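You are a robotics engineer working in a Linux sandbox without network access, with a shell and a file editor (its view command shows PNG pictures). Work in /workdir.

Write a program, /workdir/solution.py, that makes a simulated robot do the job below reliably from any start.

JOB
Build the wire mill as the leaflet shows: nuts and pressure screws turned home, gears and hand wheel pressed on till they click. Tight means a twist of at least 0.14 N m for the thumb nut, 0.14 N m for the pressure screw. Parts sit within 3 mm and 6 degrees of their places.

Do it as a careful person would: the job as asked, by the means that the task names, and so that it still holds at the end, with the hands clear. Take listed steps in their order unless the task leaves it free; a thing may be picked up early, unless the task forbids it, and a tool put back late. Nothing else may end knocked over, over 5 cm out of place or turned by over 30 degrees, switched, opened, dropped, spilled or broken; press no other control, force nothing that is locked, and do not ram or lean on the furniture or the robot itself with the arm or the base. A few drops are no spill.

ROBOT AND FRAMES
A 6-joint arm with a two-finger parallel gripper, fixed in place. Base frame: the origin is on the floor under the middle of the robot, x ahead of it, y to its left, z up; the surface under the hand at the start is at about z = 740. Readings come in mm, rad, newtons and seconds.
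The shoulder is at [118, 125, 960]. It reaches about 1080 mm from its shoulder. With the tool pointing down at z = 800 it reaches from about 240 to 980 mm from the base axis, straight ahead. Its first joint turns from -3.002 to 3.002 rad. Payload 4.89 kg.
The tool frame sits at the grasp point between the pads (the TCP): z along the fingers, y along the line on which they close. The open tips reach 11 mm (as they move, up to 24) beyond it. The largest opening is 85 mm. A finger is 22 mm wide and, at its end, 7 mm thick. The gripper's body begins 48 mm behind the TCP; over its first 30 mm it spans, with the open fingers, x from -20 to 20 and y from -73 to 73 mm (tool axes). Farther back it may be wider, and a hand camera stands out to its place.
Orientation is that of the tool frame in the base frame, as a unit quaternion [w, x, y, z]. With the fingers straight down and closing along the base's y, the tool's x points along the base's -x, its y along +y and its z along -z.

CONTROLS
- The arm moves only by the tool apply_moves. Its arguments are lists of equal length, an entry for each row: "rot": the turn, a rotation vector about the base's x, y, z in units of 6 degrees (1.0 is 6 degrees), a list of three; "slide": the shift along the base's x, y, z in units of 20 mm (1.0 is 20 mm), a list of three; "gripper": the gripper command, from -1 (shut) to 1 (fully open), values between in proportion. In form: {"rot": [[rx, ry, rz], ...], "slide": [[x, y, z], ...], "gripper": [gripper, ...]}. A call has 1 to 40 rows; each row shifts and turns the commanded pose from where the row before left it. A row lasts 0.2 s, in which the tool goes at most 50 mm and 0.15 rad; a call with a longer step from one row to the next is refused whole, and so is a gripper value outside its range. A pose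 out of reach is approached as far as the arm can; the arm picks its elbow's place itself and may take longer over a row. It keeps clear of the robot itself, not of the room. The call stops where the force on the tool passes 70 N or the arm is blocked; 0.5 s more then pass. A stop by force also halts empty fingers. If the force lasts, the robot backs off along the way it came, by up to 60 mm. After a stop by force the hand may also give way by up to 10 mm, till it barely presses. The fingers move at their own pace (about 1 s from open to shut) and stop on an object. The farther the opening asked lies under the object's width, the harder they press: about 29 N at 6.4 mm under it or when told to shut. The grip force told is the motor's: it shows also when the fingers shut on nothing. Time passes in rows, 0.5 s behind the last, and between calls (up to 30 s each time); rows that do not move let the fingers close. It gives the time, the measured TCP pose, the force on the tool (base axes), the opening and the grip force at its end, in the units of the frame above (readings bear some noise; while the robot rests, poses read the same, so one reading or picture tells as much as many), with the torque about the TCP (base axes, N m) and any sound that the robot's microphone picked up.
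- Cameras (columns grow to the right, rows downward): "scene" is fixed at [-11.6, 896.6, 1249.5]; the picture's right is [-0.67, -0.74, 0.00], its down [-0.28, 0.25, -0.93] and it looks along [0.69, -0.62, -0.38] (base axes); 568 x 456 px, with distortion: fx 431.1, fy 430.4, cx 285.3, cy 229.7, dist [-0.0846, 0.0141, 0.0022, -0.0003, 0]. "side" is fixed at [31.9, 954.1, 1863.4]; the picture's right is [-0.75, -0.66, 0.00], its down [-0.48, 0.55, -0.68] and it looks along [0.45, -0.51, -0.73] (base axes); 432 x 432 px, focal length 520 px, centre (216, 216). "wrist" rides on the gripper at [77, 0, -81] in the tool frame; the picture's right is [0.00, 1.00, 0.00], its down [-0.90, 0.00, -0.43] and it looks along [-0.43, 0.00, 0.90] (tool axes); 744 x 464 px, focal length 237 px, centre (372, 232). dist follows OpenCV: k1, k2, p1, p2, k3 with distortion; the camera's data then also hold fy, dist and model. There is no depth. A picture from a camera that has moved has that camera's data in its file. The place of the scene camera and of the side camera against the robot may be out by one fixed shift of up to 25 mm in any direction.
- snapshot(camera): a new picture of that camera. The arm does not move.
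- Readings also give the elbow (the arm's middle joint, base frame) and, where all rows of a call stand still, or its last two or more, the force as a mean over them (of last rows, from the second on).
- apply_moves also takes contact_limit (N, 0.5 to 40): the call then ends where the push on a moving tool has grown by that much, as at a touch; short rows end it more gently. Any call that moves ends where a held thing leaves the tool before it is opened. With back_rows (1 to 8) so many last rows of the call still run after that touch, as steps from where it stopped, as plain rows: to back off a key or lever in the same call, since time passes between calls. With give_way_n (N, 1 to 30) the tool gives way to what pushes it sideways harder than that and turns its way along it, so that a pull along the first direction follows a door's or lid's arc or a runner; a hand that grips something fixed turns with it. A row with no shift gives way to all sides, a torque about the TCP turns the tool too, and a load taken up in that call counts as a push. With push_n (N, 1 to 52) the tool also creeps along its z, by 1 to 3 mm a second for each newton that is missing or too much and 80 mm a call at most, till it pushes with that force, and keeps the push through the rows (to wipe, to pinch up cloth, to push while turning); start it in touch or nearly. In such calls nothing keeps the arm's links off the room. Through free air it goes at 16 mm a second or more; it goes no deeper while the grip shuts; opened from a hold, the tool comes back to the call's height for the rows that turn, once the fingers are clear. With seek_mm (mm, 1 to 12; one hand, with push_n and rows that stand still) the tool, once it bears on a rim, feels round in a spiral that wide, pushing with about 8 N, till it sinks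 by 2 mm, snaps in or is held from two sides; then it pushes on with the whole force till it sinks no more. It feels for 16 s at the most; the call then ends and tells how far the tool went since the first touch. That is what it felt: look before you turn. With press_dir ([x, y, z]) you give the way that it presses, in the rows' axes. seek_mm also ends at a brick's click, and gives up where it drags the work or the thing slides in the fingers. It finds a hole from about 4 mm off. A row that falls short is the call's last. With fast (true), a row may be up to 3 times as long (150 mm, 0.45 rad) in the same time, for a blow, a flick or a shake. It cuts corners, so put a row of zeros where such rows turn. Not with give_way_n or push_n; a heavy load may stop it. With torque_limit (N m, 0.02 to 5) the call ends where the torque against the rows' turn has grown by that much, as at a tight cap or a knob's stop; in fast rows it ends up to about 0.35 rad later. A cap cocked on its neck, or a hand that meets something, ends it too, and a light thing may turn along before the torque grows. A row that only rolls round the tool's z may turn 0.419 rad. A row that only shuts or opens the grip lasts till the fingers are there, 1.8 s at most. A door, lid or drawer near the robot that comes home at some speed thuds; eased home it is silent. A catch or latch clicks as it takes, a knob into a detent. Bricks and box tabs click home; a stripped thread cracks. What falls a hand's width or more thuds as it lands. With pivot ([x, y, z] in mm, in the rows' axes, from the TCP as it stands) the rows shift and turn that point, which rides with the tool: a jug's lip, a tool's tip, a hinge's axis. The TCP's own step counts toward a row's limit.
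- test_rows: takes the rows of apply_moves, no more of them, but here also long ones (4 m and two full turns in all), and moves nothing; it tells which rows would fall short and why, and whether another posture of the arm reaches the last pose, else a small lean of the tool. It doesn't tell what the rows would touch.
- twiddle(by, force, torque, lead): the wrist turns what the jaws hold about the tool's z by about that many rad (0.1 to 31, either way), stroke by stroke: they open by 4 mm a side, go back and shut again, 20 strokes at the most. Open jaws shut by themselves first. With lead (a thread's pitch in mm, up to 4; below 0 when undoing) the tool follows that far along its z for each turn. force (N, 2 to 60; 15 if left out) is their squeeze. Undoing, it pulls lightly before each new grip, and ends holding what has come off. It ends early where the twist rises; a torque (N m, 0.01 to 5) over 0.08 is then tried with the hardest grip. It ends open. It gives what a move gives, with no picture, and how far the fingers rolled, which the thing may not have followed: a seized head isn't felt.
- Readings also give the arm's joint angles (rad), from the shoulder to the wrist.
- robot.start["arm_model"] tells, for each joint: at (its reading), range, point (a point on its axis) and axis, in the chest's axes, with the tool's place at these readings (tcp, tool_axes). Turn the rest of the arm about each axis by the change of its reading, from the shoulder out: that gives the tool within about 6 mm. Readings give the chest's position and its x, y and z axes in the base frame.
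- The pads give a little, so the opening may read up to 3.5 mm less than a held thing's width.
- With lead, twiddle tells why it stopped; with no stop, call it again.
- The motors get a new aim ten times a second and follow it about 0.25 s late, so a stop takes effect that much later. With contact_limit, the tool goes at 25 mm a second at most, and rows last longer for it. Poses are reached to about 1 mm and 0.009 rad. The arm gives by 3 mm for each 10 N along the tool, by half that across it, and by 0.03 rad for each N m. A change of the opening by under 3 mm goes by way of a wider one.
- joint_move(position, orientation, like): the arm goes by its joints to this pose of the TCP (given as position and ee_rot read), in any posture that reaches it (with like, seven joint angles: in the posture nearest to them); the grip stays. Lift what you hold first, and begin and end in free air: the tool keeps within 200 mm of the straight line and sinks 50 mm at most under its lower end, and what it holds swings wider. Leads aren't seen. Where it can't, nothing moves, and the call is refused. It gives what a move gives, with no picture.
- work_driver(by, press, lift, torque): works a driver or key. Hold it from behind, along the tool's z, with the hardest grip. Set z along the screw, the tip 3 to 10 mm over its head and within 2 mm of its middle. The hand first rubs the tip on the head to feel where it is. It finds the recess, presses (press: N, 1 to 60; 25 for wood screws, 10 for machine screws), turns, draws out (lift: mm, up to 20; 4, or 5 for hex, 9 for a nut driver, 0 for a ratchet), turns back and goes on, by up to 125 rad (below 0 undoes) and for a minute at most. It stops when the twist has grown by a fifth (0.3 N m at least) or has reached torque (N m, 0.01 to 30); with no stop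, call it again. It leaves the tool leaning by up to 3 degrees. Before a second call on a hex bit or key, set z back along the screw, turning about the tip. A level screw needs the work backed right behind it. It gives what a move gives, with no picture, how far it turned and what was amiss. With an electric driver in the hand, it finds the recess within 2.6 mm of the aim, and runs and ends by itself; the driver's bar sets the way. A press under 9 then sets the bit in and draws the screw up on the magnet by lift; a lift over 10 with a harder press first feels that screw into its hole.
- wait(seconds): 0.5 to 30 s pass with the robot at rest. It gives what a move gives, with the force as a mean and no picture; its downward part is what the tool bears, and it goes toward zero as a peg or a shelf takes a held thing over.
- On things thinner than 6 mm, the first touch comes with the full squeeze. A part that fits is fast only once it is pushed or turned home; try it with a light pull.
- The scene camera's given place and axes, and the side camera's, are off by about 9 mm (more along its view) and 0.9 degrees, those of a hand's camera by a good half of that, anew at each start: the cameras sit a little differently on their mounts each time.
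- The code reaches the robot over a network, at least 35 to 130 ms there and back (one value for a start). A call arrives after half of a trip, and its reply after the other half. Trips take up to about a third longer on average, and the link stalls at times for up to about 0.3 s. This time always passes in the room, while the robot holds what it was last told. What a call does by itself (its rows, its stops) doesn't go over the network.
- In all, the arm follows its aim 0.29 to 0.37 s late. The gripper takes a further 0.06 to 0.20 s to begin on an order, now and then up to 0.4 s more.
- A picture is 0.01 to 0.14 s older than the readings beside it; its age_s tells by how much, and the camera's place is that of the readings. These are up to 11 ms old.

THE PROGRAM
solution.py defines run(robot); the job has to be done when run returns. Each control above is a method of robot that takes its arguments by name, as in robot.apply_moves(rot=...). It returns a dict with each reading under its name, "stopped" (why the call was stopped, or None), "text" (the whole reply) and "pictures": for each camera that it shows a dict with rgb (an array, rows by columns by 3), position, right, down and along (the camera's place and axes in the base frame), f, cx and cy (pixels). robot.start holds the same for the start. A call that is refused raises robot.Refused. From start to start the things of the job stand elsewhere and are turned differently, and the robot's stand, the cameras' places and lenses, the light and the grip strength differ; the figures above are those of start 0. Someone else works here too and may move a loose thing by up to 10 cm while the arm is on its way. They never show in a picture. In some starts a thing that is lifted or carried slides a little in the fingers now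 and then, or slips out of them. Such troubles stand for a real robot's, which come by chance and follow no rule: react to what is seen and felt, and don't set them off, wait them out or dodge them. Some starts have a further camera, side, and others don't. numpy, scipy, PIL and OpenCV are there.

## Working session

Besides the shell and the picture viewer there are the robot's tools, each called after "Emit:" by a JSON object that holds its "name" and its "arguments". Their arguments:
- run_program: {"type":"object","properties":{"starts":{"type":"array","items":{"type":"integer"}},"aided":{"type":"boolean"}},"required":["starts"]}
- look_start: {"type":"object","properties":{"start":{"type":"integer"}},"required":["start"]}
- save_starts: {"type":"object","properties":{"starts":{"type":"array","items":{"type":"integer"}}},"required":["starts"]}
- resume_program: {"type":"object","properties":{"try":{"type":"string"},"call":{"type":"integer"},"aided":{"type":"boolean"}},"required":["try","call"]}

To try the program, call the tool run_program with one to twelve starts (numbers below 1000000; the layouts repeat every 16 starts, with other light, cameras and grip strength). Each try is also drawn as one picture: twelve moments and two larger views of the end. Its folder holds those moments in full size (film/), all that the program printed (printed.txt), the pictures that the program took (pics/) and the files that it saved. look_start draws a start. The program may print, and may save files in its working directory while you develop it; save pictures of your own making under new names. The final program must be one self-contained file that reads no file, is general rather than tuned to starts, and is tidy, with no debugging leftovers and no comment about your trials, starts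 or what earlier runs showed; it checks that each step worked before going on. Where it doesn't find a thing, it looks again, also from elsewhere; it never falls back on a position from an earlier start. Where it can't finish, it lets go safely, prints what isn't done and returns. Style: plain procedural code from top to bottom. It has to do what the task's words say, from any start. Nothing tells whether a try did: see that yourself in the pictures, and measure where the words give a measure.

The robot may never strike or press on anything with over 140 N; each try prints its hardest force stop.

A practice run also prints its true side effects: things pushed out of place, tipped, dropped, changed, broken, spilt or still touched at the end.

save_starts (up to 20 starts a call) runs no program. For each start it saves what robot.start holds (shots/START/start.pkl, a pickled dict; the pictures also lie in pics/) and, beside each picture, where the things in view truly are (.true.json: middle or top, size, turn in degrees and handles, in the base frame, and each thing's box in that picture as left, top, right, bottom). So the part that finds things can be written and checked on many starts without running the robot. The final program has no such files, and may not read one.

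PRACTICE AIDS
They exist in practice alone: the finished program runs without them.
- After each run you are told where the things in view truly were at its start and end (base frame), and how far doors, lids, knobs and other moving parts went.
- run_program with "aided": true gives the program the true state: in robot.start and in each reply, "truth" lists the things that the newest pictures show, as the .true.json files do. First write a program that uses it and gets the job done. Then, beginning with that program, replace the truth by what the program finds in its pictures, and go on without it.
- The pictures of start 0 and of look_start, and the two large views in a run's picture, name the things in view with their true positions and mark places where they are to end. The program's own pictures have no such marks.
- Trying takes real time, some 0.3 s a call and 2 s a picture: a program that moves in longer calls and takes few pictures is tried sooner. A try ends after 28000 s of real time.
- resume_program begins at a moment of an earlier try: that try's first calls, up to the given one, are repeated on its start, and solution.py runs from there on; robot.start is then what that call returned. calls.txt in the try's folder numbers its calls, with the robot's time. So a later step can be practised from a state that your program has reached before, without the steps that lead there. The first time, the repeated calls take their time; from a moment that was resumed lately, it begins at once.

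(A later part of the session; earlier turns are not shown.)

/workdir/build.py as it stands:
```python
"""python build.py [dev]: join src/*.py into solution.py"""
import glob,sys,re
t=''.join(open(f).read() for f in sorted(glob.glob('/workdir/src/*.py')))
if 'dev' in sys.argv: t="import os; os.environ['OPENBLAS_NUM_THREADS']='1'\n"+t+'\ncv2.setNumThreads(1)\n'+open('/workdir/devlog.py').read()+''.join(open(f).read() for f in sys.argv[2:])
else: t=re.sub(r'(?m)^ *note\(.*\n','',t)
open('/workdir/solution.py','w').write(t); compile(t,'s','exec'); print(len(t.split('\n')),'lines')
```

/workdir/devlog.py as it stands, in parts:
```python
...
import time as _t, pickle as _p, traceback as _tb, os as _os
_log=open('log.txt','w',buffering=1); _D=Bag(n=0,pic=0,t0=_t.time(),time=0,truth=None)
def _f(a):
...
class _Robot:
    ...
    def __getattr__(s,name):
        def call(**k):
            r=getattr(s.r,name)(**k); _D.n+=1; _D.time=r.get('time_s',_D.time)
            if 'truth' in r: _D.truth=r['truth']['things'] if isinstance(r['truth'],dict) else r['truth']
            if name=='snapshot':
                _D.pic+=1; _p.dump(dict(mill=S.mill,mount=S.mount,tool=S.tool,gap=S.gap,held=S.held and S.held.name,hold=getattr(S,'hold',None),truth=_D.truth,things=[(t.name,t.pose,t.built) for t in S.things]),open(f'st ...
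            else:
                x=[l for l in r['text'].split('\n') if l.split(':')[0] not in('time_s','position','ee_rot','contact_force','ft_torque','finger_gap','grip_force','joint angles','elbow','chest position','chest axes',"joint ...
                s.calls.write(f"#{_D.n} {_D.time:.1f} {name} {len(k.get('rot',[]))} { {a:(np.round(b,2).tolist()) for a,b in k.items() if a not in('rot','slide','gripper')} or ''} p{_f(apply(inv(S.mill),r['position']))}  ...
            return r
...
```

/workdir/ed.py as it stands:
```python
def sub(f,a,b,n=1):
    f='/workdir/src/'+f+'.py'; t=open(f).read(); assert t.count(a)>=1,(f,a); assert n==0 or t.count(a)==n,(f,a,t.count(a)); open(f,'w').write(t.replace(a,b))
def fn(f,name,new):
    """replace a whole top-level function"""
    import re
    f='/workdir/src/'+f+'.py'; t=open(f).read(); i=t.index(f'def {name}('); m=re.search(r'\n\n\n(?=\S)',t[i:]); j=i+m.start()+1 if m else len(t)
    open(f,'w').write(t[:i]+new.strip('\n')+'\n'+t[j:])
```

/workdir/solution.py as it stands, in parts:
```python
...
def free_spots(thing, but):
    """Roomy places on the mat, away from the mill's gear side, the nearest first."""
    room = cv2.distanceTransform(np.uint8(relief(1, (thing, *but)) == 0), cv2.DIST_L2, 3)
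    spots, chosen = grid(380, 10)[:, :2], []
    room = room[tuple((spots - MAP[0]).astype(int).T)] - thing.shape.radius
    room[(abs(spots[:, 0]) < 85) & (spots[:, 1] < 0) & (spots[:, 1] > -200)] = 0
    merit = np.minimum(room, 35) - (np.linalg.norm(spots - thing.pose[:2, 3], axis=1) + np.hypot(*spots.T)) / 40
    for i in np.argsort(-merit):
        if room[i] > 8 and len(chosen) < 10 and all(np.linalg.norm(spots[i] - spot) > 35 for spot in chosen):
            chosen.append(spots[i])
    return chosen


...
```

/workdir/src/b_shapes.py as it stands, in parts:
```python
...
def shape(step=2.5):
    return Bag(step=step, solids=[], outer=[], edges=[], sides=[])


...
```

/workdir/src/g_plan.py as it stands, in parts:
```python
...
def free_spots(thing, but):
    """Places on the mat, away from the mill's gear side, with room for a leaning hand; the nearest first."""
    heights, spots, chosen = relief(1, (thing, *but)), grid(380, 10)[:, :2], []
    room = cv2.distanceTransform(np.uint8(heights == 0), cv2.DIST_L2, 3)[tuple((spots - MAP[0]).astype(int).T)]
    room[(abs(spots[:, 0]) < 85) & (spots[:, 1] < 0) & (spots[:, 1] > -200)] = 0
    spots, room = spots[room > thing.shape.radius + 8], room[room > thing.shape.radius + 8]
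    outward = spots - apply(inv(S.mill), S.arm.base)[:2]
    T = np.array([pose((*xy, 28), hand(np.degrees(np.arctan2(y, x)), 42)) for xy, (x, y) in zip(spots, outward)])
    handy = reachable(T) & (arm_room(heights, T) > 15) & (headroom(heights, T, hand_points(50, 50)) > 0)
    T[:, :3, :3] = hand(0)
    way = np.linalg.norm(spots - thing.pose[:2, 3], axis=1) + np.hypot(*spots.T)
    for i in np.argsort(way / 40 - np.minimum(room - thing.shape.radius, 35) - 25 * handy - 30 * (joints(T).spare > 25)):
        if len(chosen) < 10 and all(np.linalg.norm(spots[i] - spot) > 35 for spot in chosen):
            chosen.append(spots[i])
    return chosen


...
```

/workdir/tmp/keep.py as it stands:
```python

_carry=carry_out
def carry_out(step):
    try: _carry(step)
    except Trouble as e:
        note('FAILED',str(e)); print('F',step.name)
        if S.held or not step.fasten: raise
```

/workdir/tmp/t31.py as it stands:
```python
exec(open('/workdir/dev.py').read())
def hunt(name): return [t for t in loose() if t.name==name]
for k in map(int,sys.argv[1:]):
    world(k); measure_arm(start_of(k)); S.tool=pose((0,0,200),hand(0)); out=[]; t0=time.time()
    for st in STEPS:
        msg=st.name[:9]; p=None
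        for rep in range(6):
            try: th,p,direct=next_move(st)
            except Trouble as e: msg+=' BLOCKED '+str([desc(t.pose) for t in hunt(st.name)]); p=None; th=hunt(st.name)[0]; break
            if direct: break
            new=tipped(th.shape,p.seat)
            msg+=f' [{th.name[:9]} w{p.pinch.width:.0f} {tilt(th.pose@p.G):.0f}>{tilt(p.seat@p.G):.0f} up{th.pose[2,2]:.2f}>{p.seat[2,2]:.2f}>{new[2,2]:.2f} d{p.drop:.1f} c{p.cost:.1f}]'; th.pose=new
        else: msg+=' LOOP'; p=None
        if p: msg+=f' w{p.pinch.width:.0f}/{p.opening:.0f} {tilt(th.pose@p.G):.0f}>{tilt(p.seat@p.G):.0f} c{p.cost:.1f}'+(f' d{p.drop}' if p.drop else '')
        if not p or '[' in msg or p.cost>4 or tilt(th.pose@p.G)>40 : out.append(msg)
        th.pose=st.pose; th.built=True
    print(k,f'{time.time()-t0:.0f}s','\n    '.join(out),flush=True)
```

```bash
cd /workdir && cat > tmp/e1.py <<'E'
from ed import *
sub('g_plan','''    spots, room = spots[room > thing.shape.radius + 8], room[room > thing.shape.radius + 8]
''','''    spots, room = spots[room > room.max() / 3], room[room > room.max() / 3] - thing.shape.radius
''')
sub('g_plan','np.minimum(room - thing.shape.radius, 35)','np.minimum(room, 35)')
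sub('g_plan','        if len(chosen) < 10 and all(','        if room[i] > 8 and len(chosen) < 10 and all(')
E
PYTHONPATH=. python tmp/e1.py
python - <<'E'
t=open('/workdir/devlog.py').read()
t=t.replace("            r=getattr(s.r,name)(**k);","            if _D.time>CAP: raise SystemError('time cap')\n            r=getattr(s.r,name)(**k);").replace("_log=open(","CAP=1500\n_log=open(")
open('/workdir/devlog.py','w').write(t)
E
(python tmp/t33.py 2 30 > tmp/a.txt 2>&1 & python tmp/t31.py 11 8 7 0 4 5 > tmp/b.txt 2>&1; wait; grep -E "BLOCK|LOOP|Error|\].*\].*\]" tmp/a.txt; cat tmp/b.txt)
```

```text
13 bearing [-158.6 -403.1   -3.6] z[-0.  0.  1.] x[ 0.5   0.87 -0.  ] w23 0>0 1s
8 red block [-146.5  -58.5   16.3] z[0. 0. 1.] x[ 1. -0. -0.] w23 0>0 1s
10 black block [-67.4  85.9  11.4] z[ 0. -0. -1.] x[ 1.   -0.05  0.  ] [ w34 30>38 up0.0] [ w34 23>46 up1.0] w23 0>0 14s
15 thumb nut [  29.6 -117.1   10.8] z[-0.87 -0.5   0.  ] x[ 0.5  -0.87  0.  ] [ w22 45>23 up1.0] w22 0>0 4s
2 pressure screw [-89.7  -2.   25.2] z[ 0.79 -0.29  0.54] x[ 0.34  0.94 -0.  ] [ w50 25>53 up1.0] w50 0>0 5s
14 pinion [  34.9 -140.9   18. ] z[-0. -0.  1.] x[-0.94  0.34 -0.  ] w18 0>0 3s
14 top plate [-51.1 139.7  53.7] z[0.98 0.17 0.  ] x[-0.17  0.98  0.  ] [ w58 0>0 up0.0] [ w16 37>53 up1.0] w16 0>0 11s
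1 white gear [-159.7 -224.6   17.6] z[-0. -1.  0.] x[ 1. -0.  0.] w32 7>7 1s
14 hand wheel [  7.1 241.5  35.2] z[-0.94  0.34  0.  ] x[-0.32 -0.88 -0.34] w72 25>15 1s
10 grooved roll [-40.7 138.6  15.8] z[-0.77  0.64  0.  ] x[-0.64 -0.77  0.  ] w32 0>0 0s
10 bearing [-18.3 181.4   8.4] z[ 0.  0. -1.] x[0.68 0.74 0.  ] [ w34 23>46 up0.0] [ w34 30>38 up1.0] w23 0>0 8s
12 red block [-133.1 -246.3   16.8] z[ 0.5  -0.87  0.  ] x[0.87 0.5  0.  ] [ w23 45>23 up-1.0] w23 0>0 6s
7 black block [  -0.6 -354.3   11.3] z[0.98 0.17 0.  ] x[-0. -0.  1.] [ w34 23>46 up1.0] w23 0>0 4s
1 thumb nut [-43.1 324.6  10.8] z[-0.98  0.17  0.  ] x[-0.17 -0.98  0.  ] [ w14 15>5 up0.0] [ w22 30>38 up1.0] w22 0>0 4s
8 pressure screw [-177.8 -156.8   26.8] z[-1.  0.  0.] x[-0. -1.  0.] w50 52>38 1s
14 pinion [  68.1 -439.1   10.3] z[-0.16 -0.91  0.38] x[0.24 0.34 0.91] w18 46>23 1s
4 top plate [-187.2  225.8   34.6] z[ 0.1   0.57 -0.82] x[-0.88  0.44  0.2 ] [ w58 22>38 up0.0] w58 60>30 10s
1 white gear [-173.3  337.    17.6] z[-0.34 -0.94  0.  ] x[ 0.94 -0.34  0.  ] w32 7>7 1s
7 hand wheel [-109.  -408.3   23.2] z[ 0.64 -0.77  0.  ] x[ 0.59  0.49 -0.64] [press w50 7>8 up1.0] w72 12>8 8s
6 grooved roll [-171.4 -236.9   15.8] z[-0.77 -0.64  0.  ] x[ 0.64 -0.77  0.  ] w32 0>0 0s
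7 bearing [93.2 72.5  8.4] z[ 0. -0. -1.] x[0.89 0.46 0.  ] [ w23 30>38 up0.0] [ w23 45>23 up1.0] w23 0>0 8s
1 red block [-133.1   77.6   11.3] z[-0.94 -0.34  0.  ] x[0. 0. 1.] [ w34 30>38 up1.0] w23 0>0 4s
6 black block [-60.5 209.3  11.4] z[-0. -0. -1.] x[ 0.61 -0.8   0.  ] [ w23 30>38 up0.0] [ w23 38>31 up1.0] w23 0>0 15s
13 thumb nut [-31.4 200.6  10.8] z[0. 1. 0.] x[-1.  0.  0.] [ w22 15>53 up1.0] w22 0>0 4s
6 pressure screw [-17.4 156.6  25.2] z[ 0.29 -0.79  0.54] x[ 0.94  0.34 -0.  ] w50 29>38 0s
3 pinion [ -30.9 -161.7   13.9] z[-0.39  0.88 -0.28] x[0.86 0.46 0.23] [ w30 34>53 up1.0] w18 0>0 7s
1 top plate [-189.1  282.9   33.3] z[ 0.31  0.54 -0.78] x[-0.87  0.5   0.  ] [ w58 14>38 up0.0] w58 60>30 13s
10 white gear [-152.1 -230.9   17.6] z[-0.77 -0.64  0.  ] x[ 0.64 -0.77  0.  ] w32 7>7 2s
7 hand wheel [  83.7 -193.8   35.2] z[-0.17  0.98  0.  ] x[ 0.17  0.03 -0.98] [press w50 7>8 up1.0] w72 12>7 9s
6 grooved roll [-164.8  -31.6   15.8] z[-0.87  0.5   0.  ] x[-0.5  -0.87  0.  ] w32 0>0 0s
11 40s bearing w23/30 37>0 c4.4
    bearing [bearing w23 15>15 up1.00>1.00>1.00 d0.0 c1.7] w23/38 0>0 c1.5 d2.5
    grooved r [pressure  w50 0>0 up1.00>1.00>1.00 d0.0 c1.0] w32/47 0>0 c1.2
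8 34s thumb nut [thumb nut w22 30>30 up1.00>1.00>1.00 d0.0 c2.4] w22/37 0>0 c1.3
    hand whee [pressure  w50 0>0 up1.00>1.00>1.00 d0.0 c0.9] w72/85 15>15 c1.4
7 38s bearing [bearing w23 24>23 up0.92>0.93>1.00 d0.0 c2.4] w23/38 0>0 c1.5 d2.5
    bearing [bearing w34 0>0 up1.00>1.00>1.00 d0.0 c1.0] w23/38 0>0 c1.5 d2.5
    thumb nut [thumb nut w22 38>31 up-0.00>0.93>1.00 d0.0 c2.9] w22/37 0>0 c1.3
    black gea [pressure  w50 7>8 up1.00>1.00>1.00 d0.0 c1.0] w32/50 23>23 c3.1 d10.0
0 30s bearing [bearing w23 11>23 up0.84>1.00>1.00 d0.0 c2.1] w23/38 0>0 c1.5 d2.5
    thumb nut [thumb nut w22 38>31 up0.00>0.93>1.00 d0.0 c2.7] w22/37 0>0 c1.3
4 34s bearing [bearing w34 28>0 up0.88>1.00>1.00 d0.0 c3.6] w23/38 0>0 c1.4 d2.5
    red block [red block w34 30>38 up0.00>0.93>1.00 d0.0 c2.0] w23/38 0>0 c1.6 d2.5
    pinion [pinion w30 58>23 up-0.22>0.93>1.00 d0.0 c5.0] w18/36 0>0 c1.3
5 34s bearing [bearing w34 0>0 up1.00>1.00>1.00 d0.0 c1.1] w23/38 0>0 c1.5 d2.5
    red block [red block w34 30>38 up0.00>0.93>1.00 d0.0 c2.0] w23/38 0>0 c1.4 d2.5
    black blo [black blo w23 14>16 up0.92>0.93>1.00 d0.0 c1.1] w23/38 0>0 c1.5 d7.5
```

```bash
cd /workdir && python build.py dev tmp/keep.py
```

```text
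1878 lines
```

Emit:
{"name": "run_program", "arguments": {"starts": [0,1,3,4,6,7,8,9,11,12,13,15], "aided": true}}

```text
start 0: the program ran to its end; ended at 1021 s after 514 calls; force stops 0; side effects: none; picture: runs/015_start0/film.png
truly, at the start (base frame, mm): bronze bearing middle [564.0, 223.0, 756.0], turned 124.0 degrees; bronze bearing middle [883.0, 219.0, 757.0], turned -81.0 degrees; red spring block middle [688.0, 196.0, 768.0], turned -138.0 degrees; red spring block middle [784.0, -50.0, 756.0], turned -91.0 degrees; black pressure block middle [745.0, 216.0, 763.0], turned -60.0 degrees; black pressure block middle [890.0, 94.0, 758.0], turned 96.0 degrees; grooved roll middle [626.0, 607.0, 772.0], turned 0.0 degrees; plain roll middle [696.0, 618.0, 772.0], turned 0.0 degrees; top plate middle [833.0, 680.0, 777.0], turned 131.0 degrees; brass pinion middle [599.0, -51.0, 759.0], turned -136.0 degrees; black steel gear middle [621.0, 65.0, 767.0], turned 0.0 degrees; white nylon gear middle [621.0, 5.0, 767.0], turned 0.0 degrees; hand wheel middle [708.0, 114.0, 788.0], turned 180.0 degrees; thumb nut middle [677.0, 423.0, 759.0], turned 120.0 degrees; pressure screw middle [854.0, 153.0, 775.0], turned 122.0 degrees; thumb nut middle [563.0, 359.0, 751.0], turned -90.0 degrees
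truly, at the end (base frame, mm): bronze bearing middle [770.0, 393.0, 794.0], turned 90.0 degrees; bronze bearing middle [771.0, 308.0, 794.0], turned -90.0 degrees; red spring block middle [771.0, 393.0, 819.0], turned -90.0 degrees; red spring block middle [771.0, 308.0, 819.0], turned -90.0 degrees; black pressure block middle [771.0, 393.0, 847.0], turned -90.0 degrees; black pressure block middle [771.0, 308.0, 847.0], turned 90.0 degrees; grooved roll middle [770.0, 333.0, 803.0], turned 0.0 degrees; plain roll middle [771.0, 344.0, 836.0], turned 0.0 degrees; top plate middle [770.0, 351.0, 888.0], turned 90.0 degrees; brass pinion middle [770.0, 351.0, 914.0], turned -91.0 degrees; black steel gear middle [770.0, 289.0, 803.0], turned 0.0 degrees; white nylon gear middle [771.0, 289.0, 836.0], turned 0.0 degrees; hand wheel middle [771.0, 255.0, 803.0], turned 180.0 degrees; thumb nut middle [792.0, 392.0, 880.0], turned 109.0 degrees; pressure screw middle [770.0, 309.0, 882.0], turned 127.0 degrees; thumb nut middle [750.0, 308.0, 880.0], turned 159.0 degrees

start 1: the program ran to its end; ended at 1032 s after 532 calls; force stops 0; side effects: none; picture: runs/015_start1/film.png
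truly, at the start (base frame, mm): bronze bearing middle [628.0, 355.0, 760.0], turned -127.0 degrees; bronze bearing middle [521.0, 416.0, 759.0], turned 116.0 degrees; red spring block middle [500.0, 239.0, 756.0], turned 124.0 degrees; red spring block middle [778.0, 251.0, 768.0], turned 115.0 degrees; black pressure block middle [600.0, 297.0, 763.0], turned -11.0 degrees; black pressure block middle [661.0, 243.0, 763.0], turned 76.0 degrees; grooved roll middle [576.0, 657.0, 772.0], turned 0.0 degrees; plain roll middle [646.0, 668.0, 772.0], turned 0.0 degrees; top plate middle [745.0, 710.0, 777.0], turned -126.0 degrees; brass pinion middle [722.0, 52.0, 771.0], turned -31.0 degrees; black steel gear middle [571.0, 115.0, 767.0], turned 0.0 degrees; white nylon gear middle [571.0, 55.0, 767.0], turned 0.0 degrees; hand wheel middle [658.0, 164.0, 788.0], turned 180.0 degrees; thumb nut middle [498.0, 627.0, 747.0], turned 60.0 degrees; pressure screw middle [817.0, 153.0, 775.0], turned 99.0 degrees; thumb nut middle [806.0, 340.0, 759.0], turned 82.0 degrees
truly, at the end (base frame, mm): bronze bearing middle [721.0, 359.0, 794.0], turned 90.0 degrees; bronze bearing middle [721.0, 443.0, 794.0], turned 90.0 degrees; red spring block middle [721.0, 443.0, 819.0], turned 90.0 degrees; red spring block middle [721.0, 359.0, 819.0], turned 90.0 degrees; black pressure block middle [721.0, 443.0, 847.0], turned -90.0 degrees; black pressure block middle [721.0, 359.0, 847.0], turned 89.0 degrees; grooved roll middle [721.0, 384.0, 803.0], turned 0.0 degrees; plain roll middle [721.0, 394.0, 836.0], turned 0.0 degrees; top plate middle [720.0, 400.0, 888.0], turned -90.0 degrees; brass pinion middle [720.0, 400.0, 914.0], turned -90.0 degrees; black steel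 gear middle [721.0, 340.0, 803.0], turned 0.0 degrees; white nylon gear middle [721.0, 339.0, 836.0], turned 0.0 degrees; hand wheel middle [721.0, 306.0, 803.0], turned 179.0 degrees; thumb nut middle [742.0, 443.0, 880.0], turned 48.0 degrees; pressure screw middle [720.0, 358.0, 882.0], turned 104.0 degrees; thumb nut middle [700.0, 359.0, 880.0], turned 75.0 degrees

start 3: the program ran to its end; ended at 1028 s after 521 calls; force stops 0; side effects: none; picture: runs/015_start3/film.png
truly, at the start (base frame, mm): bronze bearing middle [502.0, 501.0, 748.0], turned 131.0 degrees; bronze bearing middle [502.0, 452.0, 748.0], turned -99.0 degrees; red spring block middle [757.0, 567.0, 768.0], turned -121.0 degrees; red spring block middle [729.0, 166.0, 768.0], turned 80.0 degrees; black pressure block middle [509.0, 283.0, 758.0], turned 79.0 degrees; black pressure block middle [543.0, 145.0, 763.0], turned 154.0 degrees; grooved roll middle [576.0, 607.0, 772.0], turned 0.0 degrees; plain roll middle [646.0, 618.0, 772.0], turned 0.0 degrees; top plate middle [772.0, 702.0, 777.0], turned 57.0 degrees; brass pinion middle [819.0, -49.0, 759.0], turned 102.0 degrees; black steel gear middle [571.0, 65.0, 767.0], turned 0.0 degrees; white nylon gear middle [571.0, 5.0, 767.0], turned 0.0 degrees; hand wheel middle [658.0, 113.0, 788.0], turned 180.0 degrees; thumb nut middle [504.0, 399.0, 747.0], turned 177.0 degrees; pressure screw middle [613.0, 350.0, 775.0], turned 49.0 degrees; thumb nut middle [655.0, 227.0, 759.0], turned -12.0 degrees
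truly, at the end (base frame, mm): bronze bearing middle [721.0, 309.0, 794.0], turned 90.0 degrees; bronze bearing middle [721.0, 393.0, 794.0], turned -90.0 degrees; red spring block middle [721.0, 393.0, 819.0], turned -90.0 degrees; red spring block middle [721.0, 309.0, 819.0], turned 90.0 degrees; black pressure block middle [721.0, 309.0, 847.0], turned 90.0 degrees; black pressure block middle [721.0, 393.0, 847.0], turned 90.0 degrees; grooved roll middle [721.0, 333.0, 803.0], turned 0.0 degrees; plain roll middle [721.0, 344.0, 836.0], turned 0.0 degrees; top plate middle [721.0, 350.0, 888.0], turned 89.0 degrees; brass pinion middle [721.0, 350.0, 914.0], turned 92.0 degrees; black steel gear middle [721.0, 289.0, 803.0], turned 0.0 degrees; white nylon gear middle [721.0, 289.0, 836.0], turned 0.0 degrees; hand wheel middle [721.0, 256.0, 803.0], turned 180.0 degrees; thumb nut middle [700.0, 308.0, 880.0], turned -177.0 degrees; pressure screw middle [720.0, 308.0, 882.0], turned 17.0 degrees; thumb nut middle [742.0, 392.0, 880.0], turned -23.0 degrees

start 4: the program ran to its end; ended at 1015 s after 502 calls; force stops 0; side effects: none; picture: runs/015_start4/film.png
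truly, at the start (base frame, mm): bronze bearing middle [562.0, 632.0, 756.0], turned 117.0 degrees; bronze bearing middle [566.0, 296.0, 756.0], turned 98.0 degrees; red spring block middle [556.0, 336.0, 762.0], turned -90.0 degrees; red spring block middle [542.0, 377.0, 751.0], turned -166.0 degrees; black pressure block middle [633.0, 413.0, 763.0], turned 100.0 degrees; black pressure block middle [621.0, -54.0, 751.0], turned -47.0 degrees; grooved roll middle [626.0, 607.0, 772.0], turned 0.0 degrees; plain roll middle [696.0, 618.0, 772.0], turned 0.0 degrees; top plate middle [785.0, 602.0, 777.0], turned -64.0 degrees; brass pinion middle [706.0, -82.0, 753.0], turned -45.0 degrees; black steel gear middle [621.0, 65.0, 767.0], turned 0.0 degrees; white nylon gear middle [621.0, 5.0, 767.0], turned 0.0 degrees; hand wheel middle [708.0, 114.0, 788.0], turned 180.0 degrees; thumb nut middle [710.0, 486.0, 759.0], turned -37.0 degrees; pressure screw middle [851.0, 88.0, 775.0], turned -108.0 degrees; thumb nut middle [682.0, 346.0, 759.0], turned -14.0 degrees
truly, at the end (base frame, mm): bronze bearing middle [771.0, 392.0, 794.0], turned 90.0 degrees; bronze bearing middle [771.0, 308.0, 794.0], turned 90.0 degrees; red spring block middle [771.0, 392.0, 819.0], turned -90.0 degrees; red spring block middle [771.0, 308.0, 819.0], turned 90.0 degrees; black pressure block middle [771.0, 392.0, 847.0], turned 90.0 degrees; black pressure block middle [771.0, 308.0, 847.0], turned -89.0 degrees; grooved roll middle [771.0, 333.0, 803.0], turned 0.0 degrees; plain roll middle [771.0, 343.0, 836.0], turned 1.0 degrees; top plate middle [771.0, 351.0, 888.0], turned -90.0 degrees; brass pinion middle [706.0, -82.0, 753.0], turned -45.0 degrees; black steel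 gear middle [771.0, 289.0, 803.0], turned 0.0 degrees; white nylon gear middle [771.0, 289.0, 835.0], turned 1.0 degrees; hand wheel middle [771.0, 255.0, 803.0], turned 180.0 degrees; thumb nut middle [792.0, 392.0, 880.0], turned -46.0 degrees; pressure screw middle [771.0, 309.0, 882.0], turned -106.0 degrees; thumb nut middle [750.0, 308.0, 880.0], turned -15.0 degrees
F pinion
Stopped: the arm did not get through: stopped in row 2: the arm was blocked (forearm on something outside); the commanded pose is now the measured one. Not done: pinion.

start 6: the program ran to its end; ended at 1071 s after 543 calls; force stops 0; side effects: none; picture: runs/015_start6/film.png
truly, at the start (base frame, mm): bronze bearing middle [617.0, 224.0, 760.0], turned -127.0 degrees; bronze bearing middle [454.0, 530.0, 748.0], turned -123.0 degrees; red spring block middle [438.0, 233.0, 751.0], turned 92.0 degrees; red spring block middle [703.0, 191.0, 768.0], turned -2.0 degrees; black pressure block middle [737.0, 525.0, 763.0], turned -106.0 degrees; black pressure block middle [443.0, 165.0, 751.0], turned 37.0 degrees; grooved roll middle [526.0, 607.0, 772.0], turned 0.0 degrees; plain roll middle [596.0, 618.0, 772.0], turned 0.0 degrees; top plate middle [741.0, 692.0, 777.0], turned -3.0 degrees; brass pinion middle [613.0, -22.0, 771.0], turned 55.0 degrees; black steel gear middle [521.0, 65.0, 767.0], turned 0.0 degrees; white nylon gear middle [521.0, 5.0, 767.0], turned 0.0 degrees; hand wheel middle [608.0, 113.0, 788.0], turned 180.0 degrees; thumb nut middle [663.0, 563.0, 759.0], turned -131.0 degrees; pressure screw middle [710.0, -82.0, 763.0], turned -116.0 degrees; thumb nut middle [584.0, 523.0, 759.0], turned 60.0 degrees
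truly, at the end (base frame, mm): bronze bearing middle [671.0, 308.0, 794.0], turned -90.0 degrees; bronze bearing middle [672.0, 392.0, 794.0], turned -90.0 degrees; red spring block middle [671.0, 308.0, 819.0], turned -90.0 degrees; red spring block middle [671.0, 392.0, 819.0], turned -90.0 degrees; black pressure block middle [671.0, 392.0, 847.0], turned -90.0 degrees; black pressure block middle [671.0, 308.0, 847.0], turned -90.0 degrees; grooved roll middle [671.0, 333.0, 803.0], turned 0.0 degrees; plain roll middle [671.0, 343.0, 836.0], turned 1.0 degrees; top plate middle [671.0, 350.0, 888.0], turned -90.0 degrees; brass pinion middle [671.0, 350.0, 914.0], turned 89.0 degrees; black steel gear middle [672.0, 289.0, 803.0], turned 0.0 degrees; white nylon gear middle [671.0, 289.0, 835.0], turned 0.0 degrees; hand wheel middle [672.0, 255.0, 803.0], turned 180.0 degrees; thumb nut middle [650.0, 308.0, 880.0], turned -132.0 degrees; pressure screw middle [671.0, 308.0, 882.0], turned -111.0 degrees; thumb nut middle [692.0, 392.0, 880.0], turned 50.0 degrees

start 7: the program ran to its end; ended at 1105 s after 544 calls; force stops 0; side effects: none; picture: runs/015_start7/film.png
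truly, at the start (base frame, mm): bronze bearing middle [1071.0, 93.0, 756.0], turned 120.0 degrees; bronze bearing middle [655.0, -386.0, 760.0], turned 135.0 degrees; red spring block middle [936.0, -153.0, 768.0], turned 106.0 degrees; red spring block middle [746.0, -142.0, 768.0], turned 40.0 degrees; black pressure block middle [706.0, -62.0, 763.0], turned -157.0 degrees; black pressure block middle [424.0, -290.0, 751.0], turned 131.0 degrees; grooved roll middle [907.0, 92.0, 772.0], turned -45.0 degrees; plain roll middle [964.0, 50.0, 772.0], turned -45.0 degrees; top plate middle [1023.0, -15.0, 777.0], turned 66.0 degrees; brass pinion middle [650.0, -103.0, 771.0], turned -107.0 degrees; black steel gear middle [520.0, -287.0, 767.0], turned -45.0 degrees; white nylon gear middle [478.0, -330.0, 767.0], turned -45.0 degrees; hand wheel middle [616.0, -314.0, 788.0], turned 135.0 degrees; thumb nut middle [782.0, -349.0, 759.0], turned -42.0 degrees; pressure screw middle [698.0, -448.0, 775.0], turned 55.0 degrees; thumb nut middle [748.0, 30.0, 751.0], turned 68.0 degrees
truly, at the end (base frame, mm): bronze bearing middle [858.0, -162.0, 794.0], turned 45.0 degrees; bronze bearing middle [799.0, -221.0, 794.0], turned -135.0 degrees; red spring block middle [798.0, -222.0, 819.0], turned 44.0 degrees; red spring block middle [859.0, -162.0, 819.0], turned 45.0 degrees; black pressure block middle [858.0, -162.0, 847.0], turned -135.0 degrees; black pressure block middle [799.0, -221.0, 847.0], turned 45.0 degrees; grooved roll middle [816.0, -204.0, 803.0], turned -45.0 degrees; plain roll middle [824.0, -196.0, 836.0], turned -45.0 degrees; top plate middle [828.0, -191.0, 888.0], turned 45.0 degrees; brass pinion middle [828.0, -191.0, 914.0],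 turned -136.0 degrees; black steel gear middle [785.0, -235.0, 803.0], turned -45.0 degrees; white nylon gear middle [785.0, -235.0, 836.0], turned -45.0 degrees; hand wheel middle [762.0, -259.0, 803.0], turned 135.0 degrees; thumb nut middle [873.0, -177.0, 880.0], turned -51.0 degrees; pressure screw middle [798.0, -221.0, 882.0], turned 59.0 degrees; thumb nut middle [784.0, -206.0, 880.0], turned -18.0 degrees

start 8: the program ran to its end; ended at 925 s after 464 calls; force stops 0; side effects: none; picture: runs/015_start8/film.png
truly, at the start (base frame, mm): bronze bearing middle [697.0, 601.0, 760.0], turned -79.0 degrees; bronze bearing middle [533.0, 164.0, 760.0], turned -33.0 degrees; red spring block middle [717.0, 499.0, 768.0], turned -61.0 degrees; red spring block middle [613.0, 213.0, 768.0], turned 46.0 degrees; black pressure block middle [647.0, 449.0, 763.0], turned 158.0 degrees; black pressure block middle [490.0, 538.0, 751.0], turned 10.0 degrees; grooved roll middle [576.0, 607.0, 772.0], turned 0.0 degrees; plain roll middle [646.0, 618.0, 772.0], turned 0.0 degrees; top plate middle [761.0, 605.0, 777.0], turned -90.0 degrees; brass pinion middle [617.0, -82.0, 759.0], turned 36.0 degrees; black steel gear middle [571.0, 65.0, 767.0], turned 0.0 degrees; white nylon gear middle [571.0, 5.0, 767.0], turned 0.0 degrees; hand wheel middle [658.0, 114.0, 788.0], turned 180.0 degrees; thumb nut middle [494.0, 353.0, 747.0], turned -86.0 degrees; pressure screw middle [820.0, -16.0, 775.0], turned 14.0 degrees; thumb nut middle [802.0, 690.0, 759.0], turned -105.0 degrees
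truly, at the end (base frame, mm): bronze bearing middle [720.0, 393.0, 794.0], turned -90.0 degrees; bronze bearing middle [720.0, 308.0, 794.0], turned -90.0 degrees; red spring block middle [720.0, 308.0, 819.0], turned -90.0 degrees; red spring block middle [720.0, 393.0, 819.0], turned 90.0 degrees; black pressure block middle [721.0, 309.0, 847.0], turned 90.0 degrees; black pressure block middle [721.0, 393.0, 847.0], turned 90.0 degrees; grooved roll middle [720.0, 332.0, 803.0], turned 0.0 degrees; plain roll middle [720.0, 344.0, 836.0], turned 0.0 degrees; top plate middle [721.0, 351.0, 888.0], turned -90.0 degrees; brass pinion middle [617.0, -82.0, 759.0], turned 36.0 degrees; black steel gear middle [572.0, 66.0, 768.0], turned 0.0 degrees; white nylon gear middle [720.0, 289.0, 836.0], turned 0.0 degrees; hand wheel middle [612.0, 203.0, 787.0], turned -160.0 degrees; thumb nut middle [742.0, 392.0, 880.0], turned -101.0 degrees; pressure screw middle [820.0, -16.0, 775.0], turned 14.0 degrees; thumb nut middle [700.0, 308.0, 880.0], turned -137.0 degrees
F black gear
Stopped: the black gear could not be brought to its place. Not done: black gear, hand wheel, pressure screw, pressure screw, pinion.

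start 9: the program ran to its end; ended at 1191 s after 601 calls; force stops 0; side effects: none; picture: runs/015_start9/film.png
truly, at the start (base frame, mm): bronze bearing middle [532.0, 737.0, 748.0], turned -39.0 degrees; bronze bearing middle [762.0, 454.0, 760.0], turned -56.0 degrees; red spring block middle [698.0, 180.0, 768.0], turned 8.0 degrees; red spring block middle [406.0, 368.0, 757.0], turned 97.0 degrees; black pressure block middle [515.0, 467.0, 763.0], turned -133.0 degrees; black pressure block middle [748.0, 281.0, 763.0], turned 158.0 degrees; grooved roll middle [367.0, 518.0, 772.0], turned 45.0 degrees; plain roll middle [409.0, 575.0, 772.0], turned 45.0 degrees; top plate middle [499.0, 648.0, 777.0], turned -45.0 degrees; brass pinion middle [919.0, 98.0, 753.0], turned -94.0 degrees; black steel gear middle [747.0, 132.0, 767.0], turned 45.0 degrees; white nylon gear middle [789.0, 89.0, 767.0], turned 45.0 degrees; hand wheel middle [774.0, 227.0, 788.0], turned -135.0 degrees; thumb nut middle [645.0, 618.0, 751.0], turned -28.0 degrees; pressure screw middle [833.0, 49.0, 763.0], turned -178.0 degrees; thumb nut middle [431.0, 704.0, 759.0], turned 124.0 degrees
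truly, at the end (base frame, mm): bronze bearing middle [621.0, 468.0, 794.0], turned -45.0 degrees; bronze bearing middle [681.0, 409.0, 794.0], turned -45.0 degrees; red spring block middle [621.0, 468.0, 819.0], turned -45.0 degrees; red spring block middle [681.0, 409.0, 819.0], turned 135.0 degrees; black pressure block middle [621.0, 468.0, 847.0], turned -45.0 degrees; black pressure block middle [681.0, 409.0, 847.0], turned 135.0 degrees; grooved roll middle [663.0, 427.0, 803.0], turned 45.0 degrees; plain roll middle [656.0, 434.0, 836.0], turned 46.0 degrees; top plate middle [651.0, 439.0, 888.0], turned -45.0 degrees; brass pinion middle [651.0, 440.0, 914.0], turned 145.0 degrees; black steel gear middle [695.0, 396.0, 803.0], turned 45.0 degrees; white nylon gear middle [695.0, 395.0, 835.0], turned 46.0 degrees; hand wheel middle [719.0, 372.0, 803.0], turned -137.0 degrees; thumb nut middle [666.0, 394.0, 880.0], turned -36.0 degrees; pressure screw middle [681.0, 410.0, 882.0], turned -170.0 degrees; thumb nut middle [636.0, 483.0, 880.0], turned 106.0 degrees

start 11: the program ran to its end; ended at 1014 s after 525 calls; force stops 0; side effects: none; picture: runs/015_start11/film.png
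truly, at the start (base frame, mm): bronze bearing middle [565.0, 338.0, 756.0], turned 145.0 degrees; bronze bearing middle [868.0, 392.0, 760.0], turned 15.0 degrees; red spring block middle [857.0, 462.0, 768.0], turned 62.0 degrees; red spring block middle [860.0, 339.0, 768.0], turned -176.0 degrees; black pressure block middle [569.0, 444.0, 761.0], turned 129.0 degrees; black pressure block middle [765.0, 465.0, 763.0], turned 43.0 degrees; grooved roll middle [626.0, 607.0, 772.0], turned 0.0 degrees; plain roll middle [696.0, 618.0, 772.0], turned 0.0 degrees; top plate middle [837.0, 667.0, 777.0], turned 134.0 degrees; brass pinion middle [667.0, -72.0, 759.0], turned -177.0 degrees; black steel gear middle [621.0, 65.0, 767.0], turned 0.0 degrees; white nylon gear middle [621.0, 5.0, 767.0], turned 0.0 degrees; hand wheel middle [708.0, 113.0, 788.0], turned 180.0 degrees; thumb nut middle [679.0, 314.0, 759.0], turned 41.0 degrees; pressure screw middle [764.0, 236.0, 775.0], turned 119.0 degrees; thumb nut middle [620.0, 341.0, 759.0], turned -68.0 degrees
truly, at the end (base frame, mm): bronze bearing middle [772.0, 393.0, 794.0], turned 90.0 degrees; bronze bearing middle [771.0, 308.0, 794.0], turned 90.0 degrees; red spring block middle [771.0, 308.0, 819.0], turned 89.0 degrees; red spring block middle [772.0, 393.0, 819.0], turned -90.0 degrees; black pressure block middle [771.0, 308.0, 847.0], turned 90.0 degrees; black pressure block middle [771.0, 392.0, 847.0], turned 89.0 degrees; grooved roll middle [771.0, 333.0, 803.0], turned 0.0 degrees; plain roll middle [771.0, 342.0, 836.0], turned 0.0 degrees; top plate middle [771.0, 350.0, 888.0], turned 90.0 degrees; brass pinion middle [771.0, 350.0, 914.0], turned -90.0 degrees; black steel gear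 middle [771.0, 289.0, 803.0], turned 0.0 degrees; white nylon gear middle [771.0, 288.0, 836.0], turned 0.0 degrees; hand wheel middle [771.0, 255.0, 803.0], turned 179.0 degrees; thumb nut middle [750.0, 308.0, 880.0], turned 38.0 degrees; pressure screw middle [771.0, 392.0, 882.0], turned 122.0 degrees; thumb nut middle [792.0, 392.0, 880.0], turned -78.0 degrees

start 12: the program ran to its end; ended at 1003 s after 517 calls; force stops 0; side effects: none; picture: runs/015_start12/film.png
truly, at the start (base frame, mm): bronze bearing middle [1087.0, -112.0, 754.0], turned -165.0 degrees; bronze bearing middle [816.0, 96.0, 754.0], turned -70.0 degrees; red spring block middle [825.0, -14.0, 768.0], turned -59.0 degrees; red spring block middle [504.0, -210.0, 756.0], turned 60.0 degrees; black pressure block middle [950.0, -48.0, 763.0], turned 98.0 degrees; black pressure block middle [887.0, -273.0, 763.0], turned 9.0 degrees; grooved roll middle [907.0, 92.0, 772.0], turned -45.0 degrees; plain roll middle [964.0, 50.0, 772.0], turned -45.0 degrees; top plate middle [1071.0, -24.0, 777.0], turned -129.0 degrees; brass pinion middle [488.0, -437.0, 759.0], turned 98.0 degrees; black steel gear middle [520.0, -287.0, 767.0], turned -45.0 degrees; white nylon gear middle [478.0, -330.0, 767.0], turned -45.0 degrees; hand wheel middle [616.0, -314.0, 788.0], turned 135.0 degrees; thumb nut middle [799.0, -89.0, 759.0], turned -86.0 degrees; pressure screw middle [439.0, -281.0, 763.0], turned 143.0 degrees; thumb nut middle [855.0, -65.0, 759.0], turned 98.0 degrees
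truly, at the end (base frame, mm): bronze bearing middle [798.0, -221.0, 794.0], turned -135.0 degrees; bronze bearing middle [857.0, -162.0, 794.0], turned -135.0 degrees; red spring block middle [857.0, -162.0, 819.0], turned -135.0 degrees; red spring block middle [797.0, -221.0, 819.0], turned 45.0 degrees; black pressure block middle [857.0, -162.0, 847.0], turned 45.0 degrees; black pressure block middle [797.0, -221.0, 847.0], turned 45.0 degrees; grooved roll middle [815.0, -204.0, 803.0], turned -45.0 degrees; plain roll middle [823.0, -196.0, 836.0], turned -45.0 degrees; top plate middle [828.0, -192.0, 888.0], turned -135.0 degrees; brass pinion middle [828.0, -192.0, 914.0], turned 45.0 degrees; black steel gear middle [784.0, -235.0, 803.0], turned -45.0 degrees; white nylon gear middle [784.0, -235.0, 836.0], turned -45.0 degrees; hand wheel middle [761.0, -259.0, 803.0], turned 135.0 degrees; thumb nut middle [783.0, -206.0, 880.0], turned -93.0 degrees; pressure screw middle [798.0, -221.0, 882.0], turned 172.0 degrees; thumb nut middle [872.0, -177.0, 880.0], turned 88.0 degrees

start 13: the program ran to its end; ended at 1131 s after 564 calls; force stops 0; side effects: none; picture: runs/015_start13/film.png
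truly, at the start (base frame, mm): bronze bearing middle [594.0, 761.0, 760.0], turned -4.0 degrees; bronze bearing middle [399.0, 560.0, 748.0], turned -133.0 degrees; red spring block middle [389.0, 745.0, 756.0], turned -1.0 degrees; red spring block middle [584.0, 272.0, 768.0], turned 161.0 degrees; black pressure block middle [485.0, 249.0, 763.0], turned -20.0 degrees; black pressure block middle [713.0, 267.0, 763.0], turned -149.0 degrees; grooved roll middle [476.0, 707.0, 772.0], turned 0.0 degrees; plain roll middle [546.0, 717.0, 772.0], turned 0.0 degrees; top plate middle [717.0, 746.0, 777.0], turned -159.0 degrees; brass pinion middle [432.0, 265.0, 771.0], turned 160.0 degrees; black steel gear middle [471.0, 165.0, 767.0], turned 0.0 degrees; white nylon gear middle [471.0, 105.0, 767.0], turned 0.0 degrees; hand wheel middle [558.0, 213.0, 788.0], turned 180.0 degrees; thumb nut middle [400.0, 444.0, 747.0], turned 140.0 degrees; pressure screw middle [767.0, 79.0, 763.0], turned 115.0 degrees; thumb nut middle [662.0, 659.0, 759.0], turned -139.0 degrees
truly, at the end (base frame, mm): bronze bearing middle [622.0, 408.0, 794.0], turned 90.0 degrees; bronze bearing middle [622.0, 493.0, 794.0], turned -90.0 degrees; red spring block middle [621.0, 408.0, 819.0], turned -90.0 degrees; red spring block middle [621.0, 493.0, 819.0], turned 90.0 degrees; black pressure block middle [621.0, 493.0, 847.0], turned -90.0 degrees; black pressure block middle [622.0, 409.0, 847.0], turned -90.0 degrees; grooved roll middle [622.0, 433.0, 803.0], turned 0.0 degrees; plain roll middle [621.0, 444.0, 836.0], turned 0.0 degrees; top plate middle [621.0, 450.0, 888.0], turned -90.0 degrees; brass pinion middle [621.0, 450.0, 914.0], turned 91.0 degrees; black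 steel gear middle [622.0, 389.0, 803.0], turned 0.0 degrees; white nylon gear middle [622.0, 389.0, 836.0], turned 0.0 degrees; hand wheel middle [622.0, 355.0, 803.0], turned 180.0 degrees; thumb nut middle [601.0, 408.0, 880.0], turned 132.0 degrees; pressure screw middle [621.0, 492.0, 882.0], turned 118.0 degrees; thumb nut middle [643.0, 492.0, 880.0], turned -147.0 degrees

start 15: the program ran to its end; ended at 1259 s after 651 calls; force stops 0; side effects: none; picture: runs/015_start15/film.png
truly, at the start (base frame, mm): bronze bearing middle [668.0, 591.0, 760.0], turned -155.0 degrees; bronze bearing middle [753.0, 552.0, 760.0], turned -101.0 degrees; red spring block middle [638.0, 845.0, 751.0], turned 117.0 degrees; red spring block middle [792.0, 281.0, 768.0], turned -90.0 degrees; black pressure block middle [587.0, 221.0, 763.0], turned 55.0 degrees; black pressure block middle [720.0, 149.0, 763.0], turned 110.0 degrees; grooved roll middle [576.0, 707.0, 772.0], turned 0.0 degrees; plain roll middle [646.0, 718.0, 772.0], turned 0.0 degrees; top plate middle [733.0, 744.0, 777.0], turned -54.0 degrees; brass pinion middle [825.0, 38.0, 753.0], turned -34.0 degrees; black steel gear middle [571.0, 165.0, 767.0], turned 0.0 degrees; white nylon gear middle [571.0, 105.0, 767.0], turned 0.0 degrees; hand wheel middle [658.0, 214.0, 788.0], turned 180.0 degrees; thumb nut middle [635.0, 455.0, 759.0], turned -35.0 degrees; pressure screw middle [517.0, 228.0, 763.0], turned 69.0 degrees; thumb nut middle [647.0, 289.0, 759.0], turned 8.0 degrees
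truly, at the end (base frame, mm): bronze bearing middle [721.0, 493.0, 794.0], turned -90.0 degrees; bronze bearing middle [721.0, 408.0, 794.0], turned -90.0 degrees; red spring block middle [721.0, 409.0, 819.0], turned 90.0 degrees; red spring block middle [721.0, 493.0, 819.0], turned -90.0 degrees; black pressure block middle [721.0, 409.0, 847.0], turned 90.0 degrees; black pressure block middle [721.0, 493.0, 847.0], turned 90.0 degrees; grooved roll middle [721.0, 434.0, 803.0], turned 0.0 degrees; plain roll middle [721.0, 444.0, 836.0], turned 0.0 degrees; top plate middle [720.0, 450.0, 888.0], turned -90.0 degrees; brass pinion middle [825.0, 38.0, 753.0], turned -34.0 degrees; black steel gear middle [721.0, 389.0, 803.0], turned 0.0 degrees; white nylon gear middle [720.0, 389.0, 835.0], turned 0.0 degrees; hand wheel middle [721.0, 356.0, 803.0], turned 180.0 degrees; thumb nut middle [742.0, 493.0, 880.0], turned -43.0 degrees; pressure screw middle [720.0, 492.0, 882.0], turned 73.0 degrees; thumb nut middle [700.0, 409.0, 880.0], turned 5.0 degrees
F pinion
Stopped: the arm did not get through: stopped in row 2: the arm was blocked; the commanded pose is now the measured one. Not done: pinion.
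```

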